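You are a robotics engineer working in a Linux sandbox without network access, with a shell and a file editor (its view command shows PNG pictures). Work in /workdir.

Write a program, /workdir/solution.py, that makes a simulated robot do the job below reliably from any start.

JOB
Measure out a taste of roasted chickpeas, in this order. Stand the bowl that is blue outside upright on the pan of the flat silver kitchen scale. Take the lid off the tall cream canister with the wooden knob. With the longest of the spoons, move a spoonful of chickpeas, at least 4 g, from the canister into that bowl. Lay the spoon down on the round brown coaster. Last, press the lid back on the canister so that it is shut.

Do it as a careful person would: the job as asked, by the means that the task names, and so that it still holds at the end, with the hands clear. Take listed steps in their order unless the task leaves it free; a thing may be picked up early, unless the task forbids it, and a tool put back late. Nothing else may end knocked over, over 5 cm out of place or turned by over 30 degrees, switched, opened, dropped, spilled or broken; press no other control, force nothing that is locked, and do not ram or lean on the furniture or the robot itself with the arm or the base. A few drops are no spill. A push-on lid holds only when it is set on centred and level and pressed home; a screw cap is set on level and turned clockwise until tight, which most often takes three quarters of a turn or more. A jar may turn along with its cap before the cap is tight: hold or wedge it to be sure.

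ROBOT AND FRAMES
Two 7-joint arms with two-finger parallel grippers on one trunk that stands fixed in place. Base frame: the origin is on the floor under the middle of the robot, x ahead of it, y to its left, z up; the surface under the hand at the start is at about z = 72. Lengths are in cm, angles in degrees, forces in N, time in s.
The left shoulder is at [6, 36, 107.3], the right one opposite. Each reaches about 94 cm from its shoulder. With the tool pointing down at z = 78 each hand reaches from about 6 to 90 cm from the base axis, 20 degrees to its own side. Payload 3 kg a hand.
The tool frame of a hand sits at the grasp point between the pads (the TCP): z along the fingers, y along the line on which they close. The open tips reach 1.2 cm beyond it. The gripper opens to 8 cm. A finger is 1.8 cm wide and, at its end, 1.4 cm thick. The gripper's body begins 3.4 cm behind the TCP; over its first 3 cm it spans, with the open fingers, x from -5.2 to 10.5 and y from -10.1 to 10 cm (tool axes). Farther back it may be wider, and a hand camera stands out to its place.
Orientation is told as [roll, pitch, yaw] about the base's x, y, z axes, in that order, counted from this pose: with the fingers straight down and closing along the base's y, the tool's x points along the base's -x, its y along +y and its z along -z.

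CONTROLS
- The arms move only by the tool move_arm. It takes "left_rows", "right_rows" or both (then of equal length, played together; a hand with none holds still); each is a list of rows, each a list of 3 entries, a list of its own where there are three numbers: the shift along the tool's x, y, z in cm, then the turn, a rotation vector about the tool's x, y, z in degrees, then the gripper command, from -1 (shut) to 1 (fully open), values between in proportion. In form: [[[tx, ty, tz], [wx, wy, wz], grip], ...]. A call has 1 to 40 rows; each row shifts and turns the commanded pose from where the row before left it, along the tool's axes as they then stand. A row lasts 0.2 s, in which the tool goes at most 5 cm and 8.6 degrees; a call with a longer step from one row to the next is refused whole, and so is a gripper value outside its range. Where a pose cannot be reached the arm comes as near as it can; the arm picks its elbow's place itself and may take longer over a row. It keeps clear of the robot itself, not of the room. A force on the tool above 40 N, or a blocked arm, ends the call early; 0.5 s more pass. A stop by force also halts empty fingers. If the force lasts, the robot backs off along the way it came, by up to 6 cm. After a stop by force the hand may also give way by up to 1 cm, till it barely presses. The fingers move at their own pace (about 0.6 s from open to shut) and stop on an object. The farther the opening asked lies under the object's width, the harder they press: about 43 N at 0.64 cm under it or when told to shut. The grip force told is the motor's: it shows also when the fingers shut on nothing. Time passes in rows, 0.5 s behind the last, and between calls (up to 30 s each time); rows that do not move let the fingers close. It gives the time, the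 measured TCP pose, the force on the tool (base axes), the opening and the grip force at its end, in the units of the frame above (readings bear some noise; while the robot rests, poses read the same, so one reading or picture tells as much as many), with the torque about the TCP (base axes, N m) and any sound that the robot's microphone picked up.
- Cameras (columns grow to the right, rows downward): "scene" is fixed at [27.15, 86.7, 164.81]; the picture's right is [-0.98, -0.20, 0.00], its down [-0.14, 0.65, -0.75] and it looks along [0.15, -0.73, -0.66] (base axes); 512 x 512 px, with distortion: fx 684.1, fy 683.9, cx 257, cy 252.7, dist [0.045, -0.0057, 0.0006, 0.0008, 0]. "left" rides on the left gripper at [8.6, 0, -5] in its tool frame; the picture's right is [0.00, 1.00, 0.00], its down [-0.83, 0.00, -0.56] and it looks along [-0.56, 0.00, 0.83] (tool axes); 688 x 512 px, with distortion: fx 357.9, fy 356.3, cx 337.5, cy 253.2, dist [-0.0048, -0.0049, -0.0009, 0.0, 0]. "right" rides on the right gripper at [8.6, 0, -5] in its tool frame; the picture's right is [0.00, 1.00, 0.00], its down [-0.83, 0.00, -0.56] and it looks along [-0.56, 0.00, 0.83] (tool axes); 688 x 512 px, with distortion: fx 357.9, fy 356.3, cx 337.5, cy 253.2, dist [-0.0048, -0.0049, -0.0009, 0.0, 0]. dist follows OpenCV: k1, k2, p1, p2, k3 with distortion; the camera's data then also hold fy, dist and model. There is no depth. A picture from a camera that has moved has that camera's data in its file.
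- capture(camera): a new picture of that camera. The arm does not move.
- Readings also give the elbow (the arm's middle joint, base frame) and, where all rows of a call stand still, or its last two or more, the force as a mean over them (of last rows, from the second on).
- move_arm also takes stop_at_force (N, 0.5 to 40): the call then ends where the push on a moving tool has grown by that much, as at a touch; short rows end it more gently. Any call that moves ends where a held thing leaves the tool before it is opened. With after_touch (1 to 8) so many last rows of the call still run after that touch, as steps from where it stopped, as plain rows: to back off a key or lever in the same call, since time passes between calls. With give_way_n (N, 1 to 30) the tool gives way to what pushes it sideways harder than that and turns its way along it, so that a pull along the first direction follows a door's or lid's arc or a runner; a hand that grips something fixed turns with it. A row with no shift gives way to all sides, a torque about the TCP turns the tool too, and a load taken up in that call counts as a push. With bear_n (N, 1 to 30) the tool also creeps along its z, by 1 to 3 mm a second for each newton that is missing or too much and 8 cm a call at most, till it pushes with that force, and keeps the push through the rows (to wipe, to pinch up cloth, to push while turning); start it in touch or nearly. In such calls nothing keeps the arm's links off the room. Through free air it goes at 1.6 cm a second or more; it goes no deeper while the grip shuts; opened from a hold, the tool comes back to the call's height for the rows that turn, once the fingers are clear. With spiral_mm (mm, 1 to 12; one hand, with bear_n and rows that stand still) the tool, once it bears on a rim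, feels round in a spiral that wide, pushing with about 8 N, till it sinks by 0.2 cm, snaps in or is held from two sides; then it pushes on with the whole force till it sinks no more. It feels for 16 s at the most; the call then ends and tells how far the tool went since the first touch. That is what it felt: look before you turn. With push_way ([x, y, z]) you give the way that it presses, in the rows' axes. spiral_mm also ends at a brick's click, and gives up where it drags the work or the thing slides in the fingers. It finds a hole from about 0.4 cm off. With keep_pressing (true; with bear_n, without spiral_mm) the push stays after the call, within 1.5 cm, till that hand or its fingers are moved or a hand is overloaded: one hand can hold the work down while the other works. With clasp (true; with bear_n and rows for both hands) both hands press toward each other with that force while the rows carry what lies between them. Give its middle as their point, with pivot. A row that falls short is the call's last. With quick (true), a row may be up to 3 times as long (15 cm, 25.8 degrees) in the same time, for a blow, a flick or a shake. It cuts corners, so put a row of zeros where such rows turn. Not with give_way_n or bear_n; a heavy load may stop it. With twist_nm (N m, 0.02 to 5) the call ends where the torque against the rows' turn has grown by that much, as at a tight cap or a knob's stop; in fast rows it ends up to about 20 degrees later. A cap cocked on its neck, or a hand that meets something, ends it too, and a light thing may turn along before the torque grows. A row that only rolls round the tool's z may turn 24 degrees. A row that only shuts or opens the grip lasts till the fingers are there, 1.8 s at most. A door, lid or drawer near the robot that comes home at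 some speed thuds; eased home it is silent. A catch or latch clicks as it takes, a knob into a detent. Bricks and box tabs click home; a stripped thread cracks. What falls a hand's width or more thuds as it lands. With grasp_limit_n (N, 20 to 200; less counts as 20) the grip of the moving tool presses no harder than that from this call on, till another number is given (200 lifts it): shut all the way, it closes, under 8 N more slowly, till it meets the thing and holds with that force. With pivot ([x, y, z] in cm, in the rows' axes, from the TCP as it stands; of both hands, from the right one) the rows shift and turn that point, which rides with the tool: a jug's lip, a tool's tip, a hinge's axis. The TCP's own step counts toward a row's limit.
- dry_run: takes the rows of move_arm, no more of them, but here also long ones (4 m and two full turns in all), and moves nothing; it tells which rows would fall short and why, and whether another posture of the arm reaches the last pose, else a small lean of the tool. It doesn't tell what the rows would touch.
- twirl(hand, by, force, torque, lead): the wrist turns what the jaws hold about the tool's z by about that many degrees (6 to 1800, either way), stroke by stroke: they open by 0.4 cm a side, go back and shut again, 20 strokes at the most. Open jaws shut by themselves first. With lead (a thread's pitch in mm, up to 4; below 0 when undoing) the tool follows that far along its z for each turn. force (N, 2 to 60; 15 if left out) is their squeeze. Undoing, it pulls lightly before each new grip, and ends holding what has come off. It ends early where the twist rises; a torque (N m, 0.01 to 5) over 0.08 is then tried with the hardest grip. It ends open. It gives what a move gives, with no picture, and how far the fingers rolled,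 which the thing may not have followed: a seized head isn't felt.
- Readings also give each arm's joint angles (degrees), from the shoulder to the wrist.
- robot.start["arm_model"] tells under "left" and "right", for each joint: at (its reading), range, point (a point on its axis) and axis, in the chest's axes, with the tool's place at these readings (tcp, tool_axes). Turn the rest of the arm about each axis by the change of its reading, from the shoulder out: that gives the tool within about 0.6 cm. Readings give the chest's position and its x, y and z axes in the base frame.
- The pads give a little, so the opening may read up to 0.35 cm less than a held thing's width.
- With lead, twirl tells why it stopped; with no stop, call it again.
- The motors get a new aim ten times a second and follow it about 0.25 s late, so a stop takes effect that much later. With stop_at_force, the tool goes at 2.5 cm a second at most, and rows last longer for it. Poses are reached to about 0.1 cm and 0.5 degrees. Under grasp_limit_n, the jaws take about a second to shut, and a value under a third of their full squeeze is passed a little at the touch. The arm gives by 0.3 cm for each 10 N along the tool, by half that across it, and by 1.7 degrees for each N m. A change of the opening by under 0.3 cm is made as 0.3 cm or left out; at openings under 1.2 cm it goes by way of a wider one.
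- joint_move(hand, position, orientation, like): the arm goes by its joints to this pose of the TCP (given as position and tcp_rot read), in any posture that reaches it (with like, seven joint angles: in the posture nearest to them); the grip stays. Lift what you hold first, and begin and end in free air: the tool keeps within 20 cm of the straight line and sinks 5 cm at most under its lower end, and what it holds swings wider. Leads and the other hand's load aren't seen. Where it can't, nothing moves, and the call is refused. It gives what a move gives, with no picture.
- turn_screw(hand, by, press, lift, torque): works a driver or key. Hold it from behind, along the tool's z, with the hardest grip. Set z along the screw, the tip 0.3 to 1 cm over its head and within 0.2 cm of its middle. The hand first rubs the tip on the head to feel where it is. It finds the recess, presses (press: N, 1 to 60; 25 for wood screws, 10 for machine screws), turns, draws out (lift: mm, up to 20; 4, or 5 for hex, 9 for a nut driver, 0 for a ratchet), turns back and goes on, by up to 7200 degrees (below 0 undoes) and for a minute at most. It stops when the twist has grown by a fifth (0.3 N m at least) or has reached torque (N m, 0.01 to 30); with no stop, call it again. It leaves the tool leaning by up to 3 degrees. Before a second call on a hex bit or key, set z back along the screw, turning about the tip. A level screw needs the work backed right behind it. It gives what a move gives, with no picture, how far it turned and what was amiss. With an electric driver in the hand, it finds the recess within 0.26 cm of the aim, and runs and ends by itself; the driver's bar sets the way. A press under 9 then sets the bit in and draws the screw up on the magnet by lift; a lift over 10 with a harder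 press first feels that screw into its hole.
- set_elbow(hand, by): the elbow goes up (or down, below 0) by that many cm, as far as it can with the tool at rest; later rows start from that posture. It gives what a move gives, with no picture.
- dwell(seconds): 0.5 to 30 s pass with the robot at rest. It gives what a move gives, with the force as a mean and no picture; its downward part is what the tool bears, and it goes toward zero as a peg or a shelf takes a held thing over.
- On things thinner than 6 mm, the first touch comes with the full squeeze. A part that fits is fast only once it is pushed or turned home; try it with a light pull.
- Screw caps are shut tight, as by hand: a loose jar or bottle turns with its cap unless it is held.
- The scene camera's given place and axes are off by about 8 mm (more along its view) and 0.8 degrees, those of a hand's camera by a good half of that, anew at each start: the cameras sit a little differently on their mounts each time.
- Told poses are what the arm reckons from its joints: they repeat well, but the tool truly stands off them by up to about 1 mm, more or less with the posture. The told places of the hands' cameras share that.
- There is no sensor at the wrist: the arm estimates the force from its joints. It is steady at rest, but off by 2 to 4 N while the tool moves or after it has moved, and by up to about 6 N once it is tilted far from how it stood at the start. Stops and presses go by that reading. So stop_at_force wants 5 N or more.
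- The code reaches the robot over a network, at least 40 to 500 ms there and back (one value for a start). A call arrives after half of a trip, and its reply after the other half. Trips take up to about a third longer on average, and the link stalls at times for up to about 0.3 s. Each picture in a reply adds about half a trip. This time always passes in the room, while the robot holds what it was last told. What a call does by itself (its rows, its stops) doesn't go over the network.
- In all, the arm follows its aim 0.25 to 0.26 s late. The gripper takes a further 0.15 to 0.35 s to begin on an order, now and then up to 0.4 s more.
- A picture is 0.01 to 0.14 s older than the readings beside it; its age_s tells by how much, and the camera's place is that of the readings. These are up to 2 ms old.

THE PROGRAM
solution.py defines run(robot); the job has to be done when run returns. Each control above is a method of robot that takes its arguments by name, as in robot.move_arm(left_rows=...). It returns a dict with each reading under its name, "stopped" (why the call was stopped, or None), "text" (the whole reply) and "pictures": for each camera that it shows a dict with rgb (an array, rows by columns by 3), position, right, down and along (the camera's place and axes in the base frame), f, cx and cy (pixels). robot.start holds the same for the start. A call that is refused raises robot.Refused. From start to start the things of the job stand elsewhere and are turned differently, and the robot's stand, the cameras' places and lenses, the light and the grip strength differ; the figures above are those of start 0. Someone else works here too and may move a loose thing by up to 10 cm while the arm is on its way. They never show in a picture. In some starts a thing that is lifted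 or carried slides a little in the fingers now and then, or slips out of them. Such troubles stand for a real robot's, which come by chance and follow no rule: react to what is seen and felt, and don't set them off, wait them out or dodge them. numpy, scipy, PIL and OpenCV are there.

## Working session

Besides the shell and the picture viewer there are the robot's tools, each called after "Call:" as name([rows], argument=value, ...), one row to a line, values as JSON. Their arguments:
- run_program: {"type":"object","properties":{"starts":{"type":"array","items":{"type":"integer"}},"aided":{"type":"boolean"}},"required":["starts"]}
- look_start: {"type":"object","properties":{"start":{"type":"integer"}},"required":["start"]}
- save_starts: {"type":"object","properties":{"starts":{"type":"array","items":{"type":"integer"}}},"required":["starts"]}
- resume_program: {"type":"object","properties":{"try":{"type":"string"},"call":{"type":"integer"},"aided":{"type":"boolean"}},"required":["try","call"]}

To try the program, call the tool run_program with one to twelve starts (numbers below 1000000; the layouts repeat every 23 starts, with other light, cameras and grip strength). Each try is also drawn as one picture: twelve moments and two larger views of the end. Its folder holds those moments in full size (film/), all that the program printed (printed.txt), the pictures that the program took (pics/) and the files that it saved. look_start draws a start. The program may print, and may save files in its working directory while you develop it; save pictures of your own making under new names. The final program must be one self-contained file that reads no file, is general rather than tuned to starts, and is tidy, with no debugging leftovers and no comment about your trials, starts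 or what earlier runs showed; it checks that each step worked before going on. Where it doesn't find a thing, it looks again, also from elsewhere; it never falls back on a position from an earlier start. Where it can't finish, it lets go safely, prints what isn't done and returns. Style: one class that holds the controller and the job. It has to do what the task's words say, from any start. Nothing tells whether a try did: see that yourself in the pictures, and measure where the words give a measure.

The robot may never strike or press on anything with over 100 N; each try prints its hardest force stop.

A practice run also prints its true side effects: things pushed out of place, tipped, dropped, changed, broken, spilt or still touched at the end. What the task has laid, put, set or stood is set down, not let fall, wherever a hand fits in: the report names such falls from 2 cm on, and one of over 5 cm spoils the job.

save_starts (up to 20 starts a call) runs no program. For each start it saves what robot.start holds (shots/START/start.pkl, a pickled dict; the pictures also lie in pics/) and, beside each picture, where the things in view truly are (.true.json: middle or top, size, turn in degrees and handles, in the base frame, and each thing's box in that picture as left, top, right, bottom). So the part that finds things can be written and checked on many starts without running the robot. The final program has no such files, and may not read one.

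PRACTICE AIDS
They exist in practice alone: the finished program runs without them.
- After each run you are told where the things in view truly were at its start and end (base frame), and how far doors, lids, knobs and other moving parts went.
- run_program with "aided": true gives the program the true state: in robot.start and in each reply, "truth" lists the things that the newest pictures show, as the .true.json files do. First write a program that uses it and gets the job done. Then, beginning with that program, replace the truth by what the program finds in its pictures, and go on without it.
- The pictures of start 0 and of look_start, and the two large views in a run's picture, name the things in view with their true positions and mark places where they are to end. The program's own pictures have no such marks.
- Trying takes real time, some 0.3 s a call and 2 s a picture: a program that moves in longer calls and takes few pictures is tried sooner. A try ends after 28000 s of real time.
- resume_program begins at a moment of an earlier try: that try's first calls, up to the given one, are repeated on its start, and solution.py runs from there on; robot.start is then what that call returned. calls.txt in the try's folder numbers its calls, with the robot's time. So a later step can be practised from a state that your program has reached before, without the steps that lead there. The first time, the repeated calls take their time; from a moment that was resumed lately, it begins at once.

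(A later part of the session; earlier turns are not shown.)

Call:
run_program(starts=[113,116,141,138,117,66,143,135,50,118], aided=true)

```text
start 113: the program ran to its end; ended at 294 s after 159 calls; force stops 0; side effects: none; picture: runs/040_start113/film.png
truly, at the start (base frame, cm): rinsing bowl middle [36.9, 11.5, 75.4], turned -2.0 degrees; kitchen scale pan top [45.8, -26.0, 73.8], turned -90.0 degrees; chickpea canister middle [70.2, -7.1, 78.7], turned 125.0 degrees; spoon middle [39.7, -6.6, 72.9], turned -39.0 degrees; coaster middle [57.1, 10.5, 72.3], turned -167.0 degrees; lid middle [70.2, -7.1, 86.3], turned 125.0 degrees; mug middle [66.4, 33.2, 84.4], turned -114.0 degrees; kitchen scale middle [44.0, -26.0, 72.9], turned -90.0 degrees; saucer middle [62.5, -35.5, 72.9], turned -90.0 degrees; kitchen scale tare button middle [35.4, -31.5, 73.9], slid to -0.0 (shut 0.0, open 0.2); mug middle [73.3, 32.5, 84.4], turned -128.0 degrees; teaspoon middle [73.0, -36.0, 72.7], turned 93.0 degrees; paper napkin middle [67.5, 44.9, 81.2], its own corners [[60.7, 51.6, 83.7], [60.4, 38.0, 83.4], [75.4, 38.1, 80.8], [75.4, 51.7, 80.8]], 100% lying open; paper napkin middle [67.5, 44.9, 81.0], its own corners [[60.7, 51.7, 83.5], [60.4, 38.1, 83.2], [75.4, 38.2, 80.7], [75.4, 51.8, 80.7]], 98% lying open; paper napkin middle [67.5, 44.9, 80.9], its own corners [[60.6, 51.6, 83.3], [60.4, 38.1, 83.1], [75.4, 38.1, 80.6], [75.4, 51.7, 80.6]], 100% lying open; teaspoon middle [77.0, -36.0, 72.7], turned 86.0 degrees
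truly, at the end (base frame, cm): rinsing bowl middle [45.7, -26.2, 77.2], turned 50.0 degrees; kitchen scale pan top [45.8, -26.0, 73.8], turned -90.0 degrees; chickpea canister middle [70.2, -7.2, 78.7], turned 125.0 degrees; spoon middle [54.5, 12.2, 73.2], turned -31.0 degrees; coaster middle [57.2, 10.5, 72.3], turned -167.0 degrees
truly, parts that move: kitchen scale tare button slides from 0 (shut) to 2 (open) mm: -0 at the start, -0 to -0 on the way, -0 at the end
Trouble: the bowl slipped out of the fingers.
Done, with 10 g of chickpeas in the bowl.
['bowl moved 8@17', 333.0, 'fill 4.8', 343.0]

start 116: the program ran to its end; ended at 279 s after 170 calls; force stops 0; side effects: none; picture: runs/040_start116/film.png
truly, at the start (base frame, cm): rinsing bowl middle [38.5, 17.4, 75.4], turned 91.0 degrees; kitchen scale pan top [50.8, -21.0, 73.8], turned -90.0 degrees; chickpea canister middle [66.4, -3.8, 78.7], turned -56.0 degrees; spoon middle [44.7, 4.8, 72.9], turned -4.0 degrees; coaster middle [77.6, 17.9, 72.3], turned 10.0 degrees; lid middle [66.4, -3.8, 86.3], turned -56.0 degrees; mug middle [71.4, 38.2, 84.4], turned -114.0 degrees; mug middle [78.3, 37.5, 84.4], turned -128.0 degrees; kitchen scale middle [49.0, -21.0, 72.9], turned -90.0 degrees; paper napkin middle [72.5, 49.9, 81.2], its own corners [[65.7, 56.6, 83.7], [65.4, 43.1, 83.4], [80.4, 43.1, 80.8], [80.4, 56.7, 80.8]], 100% lying open; paper napkin middle [72.5, 50.0, 81.0], its own corners [[65.7, 56.7, 83.5], [65.4, 43.1, 83.2], [80.4, 43.2, 80.7], [80.4, 56.8, 80.7]], 98% lying open; paper napkin middle [72.5, 49.9, 80.9], its own corners [[65.6, 56.6, 83.3], [65.4, 43.1, 83.1], [80.4, 43.1, 80.6], [80.4, 56.7, 80.6]], 100% lying open; paper napkin middle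 [72.5, 50.0, 80.8], its own corners [[65.6, 56.7, 83.2], [65.4, 43.1, 82.9], [80.4, 43.2, 80.5], [80.4, 56.8, 80.5]], 97% lying open; saucer middle [67.5, -30.5, 72.9], turned -90.0 degrees; tea cup middle [87.2, 38.1, 83.6], turned -97.0 degrees; kitchen scale tare button middle [40.4, -26.5, 73.9], slid to -0.0 (shut 0.0, open 0.2)
truly, at the end (base frame, cm): rinsing bowl middle [50.9, -20.8, 77.2], turned 1.0 degrees; kitchen scale pan top [50.8, -21.0, 73.8], turned -90.0 degrees; chickpea canister middle [66.4, -3.9, 78.7], turned -56.0 degrees; spoon middle [75.1, 15.5, 73.2], turned 44.0 degrees; coaster middle [77.9, 18.1, 72.3], turned 10.0 degrees
truly, parts that move: kitchen scale tare button slides from 0 (shut) to 2 (open) mm: -0 at the start, -0 to -0 on the way, -0 at the end
Trouble: the bowl slipped out of the fingers.
Trouble: the bowl slipped out of the fingers.
Done, with 12 g of chickpeas in the bowl.
[333.0, 'fill 5.1', nan, 345.0]

start 141: the program ran to its end; ended at 267 s after 135 calls; force stops 0; side effects: spilled 12 ml or g; something was spilt; picture: runs/040_start141/film.png
truly, at the start (base frame, cm): rinsing bowl middle [41.6, 25.0, 75.4], turned -88.0 degrees; kitchen scale pan top [50.8, -16.0, 73.8], turned -90.0 degrees; chickpea canister middle [69.9, 0.7, 78.7], turned -59.0 degrees; spoon middle [48.3, 6.2, 72.9], turned -64.0 degrees; coaster middle [90.6, 12.2, 72.3], turned -1.0 degrees; kitchen scale middle [49.0, -16.0, 72.9], turned -90.0 degrees; lid middle [69.9, 0.7, 86.3], turned -59.0 degrees; kitchen scale tare button middle [40.4, -21.5, 73.9], slid to -0.0 (shut 0.0, open 0.2); saucer middle [67.5, -25.5, 72.9], turned -90.0 degrees; mug middle [71.4, 43.2, 84.4], turned -114.0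 degrees; teaspoon middle [78.0, -26.0, 72.7], turned 93.0 degrees; saucer middle [67.5, -42.0, 72.9], turned -90.0 degrees; teaspoon middle [82.0, -26.0, 72.7], turned 86.0 degrees; mug middle [78.3, 42.5, 84.4], turned -128.0 degrees
truly, at the end (base frame, cm): rinsing bowl middle [57.3, -11.8, 77.2], turned -171.0 degrees; kitchen scale pan top [50.8, -16.0, 73.8], turned -90.0 degrees; chickpea canister middle [70.1, 0.7, 78.7], turned -59.0 degrees; spoon middle [48.9, 12.3, 72.9], turned 90.0 degrees; coaster middle [90.6, 12.2, 72.3], turned -1.0 degrees
truly, parts that move: kitchen scale tare button slides from 0 (shut) to 2 (open) mm: -0 at the start, -0 to -0 on the way, -0 at the end
Trouble: the spoon slipped out of the fingers.
Trouble: the left hand has no room.
Trouble: the left hand has no room.
Trouble: the left hand has no room.
Trouble: the left hand has no room.
Trouble: the left hand has no room.
Not done: spoon the chickpeas into the bowl, lay the spoon on the coaster, leave the bowl on the scale, press the lid on.
[333.0, 'fill 4.8', 'upturned False']

start 138: the program ran to its end; ended at 274 s after 132 calls; force stops 0; side effects: spilled 9 ml or g; something was spilt; picture: runs/040_start138/film.png
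truly, at the start (base frame, cm): rinsing bowl middle [40.9, 17.2, 75.4], turned 161.0 degrees; kitchen scale pan top [50.8, -26.0, 73.8], turned -90.0 degrees; chickpea canister middle [67.4, -2.2, 78.7], turned 103.0 degrees; spoon middle [41.5, -3.7, 72.9], turned 42.0 degrees; coaster middle [67.8, 11.9, 72.3], turned 109.0 degrees; lid middle [67.4, -2.2, 86.3], turned 103.0 degrees; mug middle [71.4, 33.2, 84.4], turned -114.0 degrees; kitchen scale middle [49.0, -26.0, 72.9], turned -90.0 degrees; mug middle [78.3, 32.5, 84.4], turned -128.0 degrees; kitchen scale tare button middle [40.4, -31.5, 73.9], slid to -0.0 (shut 0.0, open 0.2); paper napkin middle [72.5, 44.9, 81.2], its own corners [[65.7, 51.6, 83.7], [65.4, 38.0, 83.4], [80.4, 38.1, 80.8], [80.4, 51.7, 80.8]], 100% lying open; paper napkin middle [72.5, 44.9, 81.0], its own corners [[65.7, 51.7, 83.5], [65.4, 38.1, 83.2], [80.4, 38.2, 80.7], [80.4, 51.8, 80.7]], 98% lying open; paper napkin middle [72.5, 44.9, 80.9], its own corners [[65.6, 51.6, 83.3], [65.4, 38.1, 83.1], [80.4, 38.1, 80.6], [80.4, 51.7, 80.6]], 100% lying open; paper napkin middle [72.5, 44.9, 80.8], its own corners [[65.6, 51.7, 83.2], [65.4, 38.1, 82.9], [80.4, 38.2, 80.5], [80.4, 51.8, 80.5]], 97% lying open; saucer middle [67.5, -35.5, 72.9], turned -90.0 degrees; tea cup middle [87.2, 33.1, 83.6], turned -97.0 degrees
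truly, at the end (base frame, cm): rinsing bowl middle [50.9, -26.0, 77.2], turned 141.0 degrees; kitchen scale pan top [50.8, -26.0, 73.8], turned -90.0 degrees; chickpea canister middle [67.2, -2.2, 78.7], turned 103.0 degrees; spoon middle [49.0, -4.6, 72.9], turned -31.0 degrees; coaster middle [67.8, 11.9, 72.3], turned 109.0 degrees
truly, parts that move: kitchen scale tare button slides from 0 (shut) to 2 (open) mm: -0 at the start, -0 to -0 on the way, -0 at the end
Trouble: the bowl slipped out of the fingers.
Trouble: the right hand has no room.
Trouble: the right hand has no room.
Trouble: the right hand has no room.
Trouble: the right hand has no room.
Trouble: the right hand has no room.
Trouble: the right hand has no room.
Not done: spoon the chickpeas into the bowl, lay the spoon on the coaster, leave the bowl on the scale, press the lid on.
[333.0, 'fill 4.5']

start 117: the program ran to its end; ended at 454 s after 209 calls; force stops 0; side effects: spilled 7 ml or g; something was spilt; picture: runs/040_start117/film.png
truly, at the start (base frame, cm): rinsing bowl middle [52.8, 22.7, 75.4], turned -160.0 degrees; kitchen scale pan top [55.8, -21.0, 73.8], turned -90.0 degrees; chickpea canister middle [69.8, -2.8, 78.7], turned -47.0 degrees; spoon middle [45.6, -0.7, 72.9], turned -122.0 degrees; coaster middle [87.7, 14.8, 72.3], turned 23.0 degrees; kitchen scale middle [54.0, -21.0, 72.9], turned -90.0 degrees; kitchen scale tare button middle [45.4, -26.5, 73.9], slid to -0.0 (shut 0.0, open 0.2); lid middle [69.8, -2.8, 86.3], turned -47.0 degrees; mug middle [76.4, 38.2, 84.4], turned -114.0 degrees; saucer middle [72.5, -30.5, 72.9], turned -90.0 degrees; mug middle [83.3, 37.5, 84.4], turned -128.0 degrees; paper napkin middle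 [77.5, 49.9, 81.2], its own corners [[70.7, 56.6, 83.7], [70.4, 43.0, 83.4], [85.4, 43.1, 80.8], [85.4, 56.7, 80.8]], 100% lying open; teaspoon middle [83.0, -31.0, 72.7], turned 93.0 degrees
truly, at the end (base frame, cm): rinsing bowl middle [56.0, -21.1, 77.2], turned 125.0 degrees; kitchen scale pan top [55.8, -21.0, 73.8], turned -90.0 degrees; chickpea canister middle [69.9, -2.9, 78.7], turned -47.0 degrees; spoon middle [85.0, 14.0, 73.2], turned 13.0 degrees; coaster middle [87.8, 14.4, 72.3], turned 23.0 degrees
truly, parts that move: kitchen scale tare button slides from 0 (shut) to 2 (open) mm: -0 at the start, -0 to -0 on the way, -0 at the end
Done, with 12 g of chickpeas in the bowl.
[333.0, 'fill 4.9', 335.0, nan, 345.0]

start 66: the program ran to its end; ended at 246 s after 138 calls; force stops 0; side effects: none; picture: runs/040_start66/film.png
truly, at the start (base frame, cm): rinsing bowl middle [41.5, 16.1, 75.4], turned -58.0 degrees; kitchen scale pan top [50.8, -26.0, 73.8], turned -90.0 degrees; chickpea canister middle [63.0, -10.2, 78.7], turned 171.0 degrees; spoon middle [43.4, -1.0, 72.9], turned -10.0 degrees; coaster middle [79.3, -7.7, 72.3], turned 48.0 degrees; mug middle [71.4, 33.2, 84.4], turned -114.0 degrees; lid middle [63.0, -10.2, 86.3], turned 171.0 degrees; mug middle [78.3, 32.5, 84.4], turned -128.0 degrees; kitchen scale tare button middle [40.4, -31.5, 73.9], slid to -0.0 (shut 0.0, open 0.2); kitchen scale middle [49.0, -26.0, 72.9], turned -90.0 degrees; paper napkin middle [72.5, 44.9, 81.2], its own corners [[65.7, 51.6, 83.7], [65.4, 38.1, 83.4], [80.4, 38.1, 80.8], [80.4, 51.7, 80.8]], 100% lying open; paper napkin middle [72.5, 45.0, 81.0], its own corners [[65.7, 51.7, 83.5], [65.4, 38.1, 83.2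], [80.4, 38.2, 80.7], [80.4, 51.8, 80.7]], 98% lying open; paper napkin middle [72.5, 44.9, 80.9], its own corners [[65.6, 51.6, 83.3], [65.4, 38.1, 83.1], [80.4, 38.1, 80.6], [80.4, 51.7, 80.6]], 100% lying open; tea cup middle [87.2, 33.1, 83.6], turned -97.0 degrees; saucer middle [67.5, -35.5, 72.9], turned -90.0 degrees; serving tray middle [85.0, 40.0, 82.0], turned -90.0 degrees
truly, at the end (base frame, cm): rinsing bowl middle [50.9, -25.8, 77.2], turned -101.0 degrees; kitchen scale pan top [50.8, -26.0, 73.8], turned -90.0 degrees; chickpea canister middle [62.9, -10.1, 78.7], turned 172.0 degrees; spoon middle [79.0, -10.5, 73.2], turned 90.0 degrees; coaster middle [79.0, -7.7, 72.3], turned 47.0 degrees
truly, parts that move: kitchen scale tare button slides from 0 (shut) to 2 (open) mm: -0 at the start, -0 to -0 on the way, -0 at the end
Done, with 9 g of chickpeas in the bowl.
[333.0, 'fill 4.3', nan, 342.0]

start 143: the program ran to its end; ended at 336 s after 179 calls; force stops 0; side effects: none; picture: runs/040_start143/film.png
truly, at the start (base frame, cm): rinsing bowl middle [39.4, 27.0, 75.4], turned -80.0 degrees; kitchen scale pan top [45.8, -16.0, 73.8], turned -90.0 degrees; chickpea canister middle [67.8, 3.5, 78.7], turned -111.0 degrees; spoon middle [36.8, 6.0, 72.9], turned 38.0 degrees; coaster middle [58.8, 17.7, 72.3], turned -11.0 degrees; lid middle [67.8, 3.5, 86.3], turned -111.0 degrees; mug middle [66.4, 43.2, 84.4], turned -114.0 degrees; saucer middle [62.5, -25.5, 72.9], turned -90.0 degrees; teaspoon middle [73.0, -26.0, 72.7], turned 93.0 degrees; teaspoon middle [77.0, -26.0, 72.7], turned 86.0 degrees; sugar bowl lid middle [90.0, -22.5, 79.6], turned -90.0 degrees; mug middle [73.3, 42.5, 84.4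], turned -128.0 degrees; milk jug middle [83.0, -35.0, 77.0], turned 60.0 degrees; paper napkin middle [67.5, 54.9, 81.2], its own corners [[60.7, 61.6, 83.7], [60.4, 48.0, 83.4], [75.4, 48.1, 80.8], [75.4, 61.7, 80.8]], 100% lying open; sugar bowl middle [90.0, -22.5, 75.2], turned -90.0 degrees; paper napkin middle [67.5, 54.9, 81.0], its own corners [[60.7, 61.7, 83.5], [60.4, 48.1, 83.2], [75.4, 48.2, 80.7], [75.4, 61.8, 80.7]], 98% lying open
truly, at the end (base frame, cm): rinsing bowl middle [46.0, -16.0, 77.2], turned 146.0 degrees; kitchen scale pan top [45.8, -16.0, 73.8], turned -90.0 degrees; chickpea canister middle [67.6, 3.7, 78.7], turned -111.0 degrees; spoon middle [56.3, 16.5, 73.2], turned 31.0 degrees; coaster middle [58.6, 18.0, 72.3], turned -11.0 degrees
truly, parts that move: kitchen scale tare button slides from 0 (shut) to 2 (open) mm: -0 at the start, -0 to -0 on the way, -0 at the end
Trouble: the bowl slipped out of the fingers.
Trouble: the spoon slipped out of the fingers.
Done, with 12 g of chickpeas in the bowl.
['bowl moved 4@43', 'bowl moved 3@45', 333.0, 'fill 4.9', 'upturned False', 345.0]

start 135: the program ran to its end; ended at 261 s after 149 calls; force stops 0; side effects: none; picture: runs/040_start135/film.png
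truly, at the start (base frame, cm): rinsing bowl middle [41.5, 16.1, 75.4], turned -58.0 degrees; kitchen scale pan top [50.8, -26.0, 73.8], turned -90.0 degrees; chickpea canister middle [63.0, -10.2, 78.7], turned 171.0 degrees; spoon middle [43.4, -1.0, 72.9], turned -10.0 degrees; coaster middle [79.3, -7.7, 72.3], turned 48.0 degrees; lid middle [63.0, -10.2, 86.3], turned 171.0 degrees; mug middle [71.4, 33.2, 84.4], turned -114.0 degrees; kitchen scale middle [49.0, -26.0, 72.9], turned -90.0 degrees; mug middle [78.3, 32.5, 84.4], turned -128.0 degrees; kitchen scale tare button middle [40.4, -31.5, 73.9], slid to -0.0 (shut 0.0, open 0.2); paper napkin middle [72.5, 44.9, 81.2], its own corners [[65.7, 51.6, 83.7], [65.4, 38.1, 83.4], [80.4, 38.1, 80.8], [80.4, 51.7, 80.8]], 100% lying open; saucer middle [67.5, -35.5, 72.9], turned -90.0 degrees; paper napkin middle [72.5, 45.0, 81.0], its own corners [[65.7, 51.7, 83.5], [65.4, 38.1, 83.2], [80.4, 38.2, 80.7], [80.4, 51.8, 80.7]], 98% lying open; paper napkin middle [72.5, 44.9, 80.9], its own corners [[65.6, 51.6, 83.3], [65.4, 38.1, 83.1], [80.4, 38.1, 80.6], [80.4, 51.7, 80.6]], 100% lying open; tea cup middle [87.2, 33.1, 83.6], turned -97.0 degrees; serving tray middle [85.0, 40.0, 82.0], turned -90.0 degrees
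truly, at the end (base frame, cm): rinsing bowl middle [50.4, -25.7, 77.2], turned -100.0 degrees; kitchen scale pan top [50.8, -26.0, 73.8], turned -90.0 degrees; chickpea canister middle [63.2, -10.4, 78.7], turned 171.0 degrees; spoon middle [79.1, -10.5, 73.2], turned 88.0 degrees; coaster middle [79.3, -7.5, 72.3], turned 48.0 degrees
truly, parts that move: kitchen scale tare button slides from 0 (shut) to 2 (open) mm: -0 at the start, -0 to -0 on the way, -0 at the end
Trouble: the bowl slipped out of the fingers.
Trouble: the bowl slipped out of the fingers.
Done, with 13 g of chickpeas in the bowl.
[333.0, 'fill 5.0', nan, 346.0]

start 50: the program ran to its end; ended at 348 s after 223 calls; force stops 0; side effects: none; picture: runs/040_start50/film.png
truly, at the start (base frame, cm): rinsing bowl middle [51.8, 9.2, 75.4], turned -4.0 degrees; kitchen scale pan top [55.8, -26.0, 73.8], turned -90.0 degrees; chickpea canister middle [78.2, -12.6, 78.7], turned 170.0 degrees; spoon middle [50.6, -9.4, 72.9], turned 22.0 degrees; coaster middle [86.9, 9.1, 72.3], turned 16.0 degrees; lid middle [78.2, -12.6, 86.3], turned 170.0 degrees; kitchen scale middle [54.0, -26.0, 72.9], turned -90.0 degrees; mug middle [76.4, 33.2, 84.4], turned -114.0 degrees; kitchen scale tare button middle [45.4, -31.5, 73.9], slid to -0.0 (shut 0.0, open 0.2); saucer middle [72.5, -35.5, 72.9], turned -90.0 degrees; mug middle [83.3, 32.5, 84.4], turned -128.0 degrees; teaspoon middle [83.0, -36.0, 72.7], turned 93.0 degrees; teaspoon middle [87.0, -36.0, 72.7], turned 86.0 degrees; paper napkin middle [77.5, 44.9, 81.2], its own corners [[70.7, 51.6, 83.7], [70.4, 38.1, 83.4], [85.4, 38.1, 80.8], [85.4, 51.7, 80.8]], 100% lying open; saucer middle [72.5, -52.0, 72.9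], turned -90.0 degrees; paper napkin middle [77.5, 45.0, 81.0], its own corners [[70.7, 51.7, 83.5], [70.4, 38.1, 83.2], [85.4, 38.2, 80.7], [85.4, 51.8, 80.7]], 98% lying open
truly, at the end (base frame, cm): rinsing bowl middle [55.6, -27.7, 77.2], turned -15.0 degrees; kitchen scale pan top [55.8, -26.0, 73.8], turned -90.0 degrees; chickpea canister middle [78.2, -12.5, 78.7], turned 171.0 degrees; spoon middle [84.0, 9.1, 73.2], turned 0.0 degrees; coaster middle [86.9, 9.4, 72.3], turned 14.0 degrees
truly, parts that move: kitchen scale tare button slides from 0 (shut) to 2 (open) mm: -0 at the start, -0 to -0 on the way, -0 at the end
Trouble: the bowl slipped out of the fingers.
Trouble: the bowl slipped out of the fingers.
Trouble: the bowl slipped out of the fingers.
Trouble: the right hand stopped short: out of reach.
Done, with 5 g of chickpeas in the bowl.
[333.0, 'fill 4.5', 'spoon moved 3@118', nan, 338.0]

start 118: the program ran to its end; ended at 349 s after 168 calls; force stops 0; side effects: none; picture: runs/040_start118/film.png
truly, at the start (base frame, cm): rinsing bowl middle [41.6, 25.0, 75.4], turned -88.0 degrees; kitchen scale pan top [50.8, -16.0, 73.8], turned -90.0 degrees; chickpea canister middle [69.9, 0.7, 78.7], turned -59.0 degrees; spoon middle [48.3, 6.2, 72.9], turned -64.0 degrees; coaster middle [90.6, 12.2, 72.3], turned -1.0 degrees; lid middle [69.9, 0.7, 86.3], turned -59.0 degrees; mug middle [71.4, 43.2, 84.4], turned -114.0 degrees; kitchen scale middle [49.0, -16.0, 72.9], turned -90.0 degrees; saucer middle [67.5, -25.5, 72.9], turned -90.0 degrees; mug middle [78.3, 42.5, 84.4], turned -128.0 degrees; kitchen scale tare button middle [40.4, -21.5, 73.9], slid to -0.0 (shut 0.0, open 0.2); paper napkin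 middle [72.5, 54.9, 81.2], its own corners [[65.7, 61.6, 83.7], [65.4, 48.0, 83.4], [80.4, 48.1, 80.8], [80.4, 61.7, 80.8]], 100% lying open; paper napkin middle [72.5, 54.9, 81.0], its own corners [[65.7, 61.7, 83.5], [65.4, 48.1, 83.2], [80.4, 48.2, 80.7], [80.4, 61.8, 80.7]], 98% lying open; paper napkin middle [72.5, 54.9, 80.9], its own corners [[65.6, 61.6, 83.3], [65.4, 48.1, 83.1], [80.4, 48.1, 80.6], [80.4, 61.7, 80.6]], 100% lying open; paper napkin middle [72.5, 54.9, 80.8], its own corners [[65.6, 61.7, 83.2], [65.4, 48.1, 82.9], [80.4, 48.2, 80.5], [80.4, 61.8, 80.5]], 97% lying open; teaspoon middle [78.0, -26.0, 72.7], turned 93.0 degrees
truly, at the end (base frame, cm): rinsing bowl middle [51.0, -15.7, 77.2], turned -165.0 degrees; kitchen scale pan top [50.8, -16.0, 73.8], turned -90.0 degrees; chickpea canister middle [70.2, 0.8, 78.7], turned -59.0 degrees; spoon middle [88.0, 12.8, 73.2], turned -15.0 degrees; coaster middle [90.8, 12.1, 72.3], turned -1.0 degrees
truly, parts that move: kitchen scale tare button slides from 0 (shut) to 2 (open) mm: -0 at the start, -0 to -0 on the way, -0 at the end
Trouble: the spoon slipped out of the fingers.
Done, with 7 g of chickpeas in the bowl.
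['bowl moved 7@17', 333.0, 'fill 4.7', 'upturned False', 340.0]
```

```bash
cd /workdir; ls; ls dev; wc -l src/*; ls runs | tail -15; ls -la /tmp/final_032.py /tmp/src_032
```

```text
dev
pics
runs
shots
solution.py
src
start0
base.py
bowlprof.py
build.sh
calib.pkl
clutter.pkl
debug.py
digits.pkl
droop.pkl
droploop.sh
e1.py
e2.py
e4.py
e5.py
e6.py
e7.py
e8.py
e9.py
ends.py
geo.py
glyphs.txt
griptest.sh
lg.sh
m0.png
m1.png
m2.png
m3.png
mont.py
mounts.pkl
ov.py
resume.py
s0.txt
s1.txt
side.py
sim.py
slips.py
stress.py
sub.py
summ.py
t.png
t1.py
t10.py
t11.py
t12.py
t13.py
t14.py
t15.py
t16.py
t17.py
t18.py
t19.py
t2.png
t2.py
t20.py
t21.py
t22.py
t23.py
t24.py
t25.py
t26.py
t27.py
t28.py
t29.py
t3.py
t30.py
t31.py
t32.py
t33.py
t34.py
t35.py
t36.py
t37.py
t38.py
t39.py
t4.py
t40.py
t41.py
t42.py
t43.py
t44.py
t45.py
t46.py
t47.py
t48.py
t49.py
t5.py
t6.py
t7.py
t8.py
t9.py
tile.py
vt.py
z.png
z.py
z2.png
  248 src/a_head.py
  169 src/b_motion.py
  166 src/c_plan.py
  279 src/d_vision.py
  573 src/e_job.py
 1435 total
037_start141
037_start142
037_start143
038_start142
039_start141
040_start113
040_start116
040_start117
040_start118
040_start135
040_start138
040_start141
040_start143
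040_start50
040_start66
-rw-r--r-- 1 agent agent 75416 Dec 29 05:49 /tmp/final_032.py

/tmp/src_032:
total 88
drwxr-xr-x 2 agent agent  4096 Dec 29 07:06 .
drwxrwxrwt 8 root  root   4096 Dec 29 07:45 ..
-rw-r--r-- 1 agent agent 12140 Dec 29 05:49 a_head.py
-rw-r--r-- 1 agent agent  8249 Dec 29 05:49 b_motion.py
-rw-r--r-- 1 agent agent 10663 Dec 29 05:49 c_plan.py
-rw-r--r-- 1 agent agent 16081 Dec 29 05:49 d_vision.py
-rw-r--r-- 1 agent agent 28283 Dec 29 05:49 e_job.py
```

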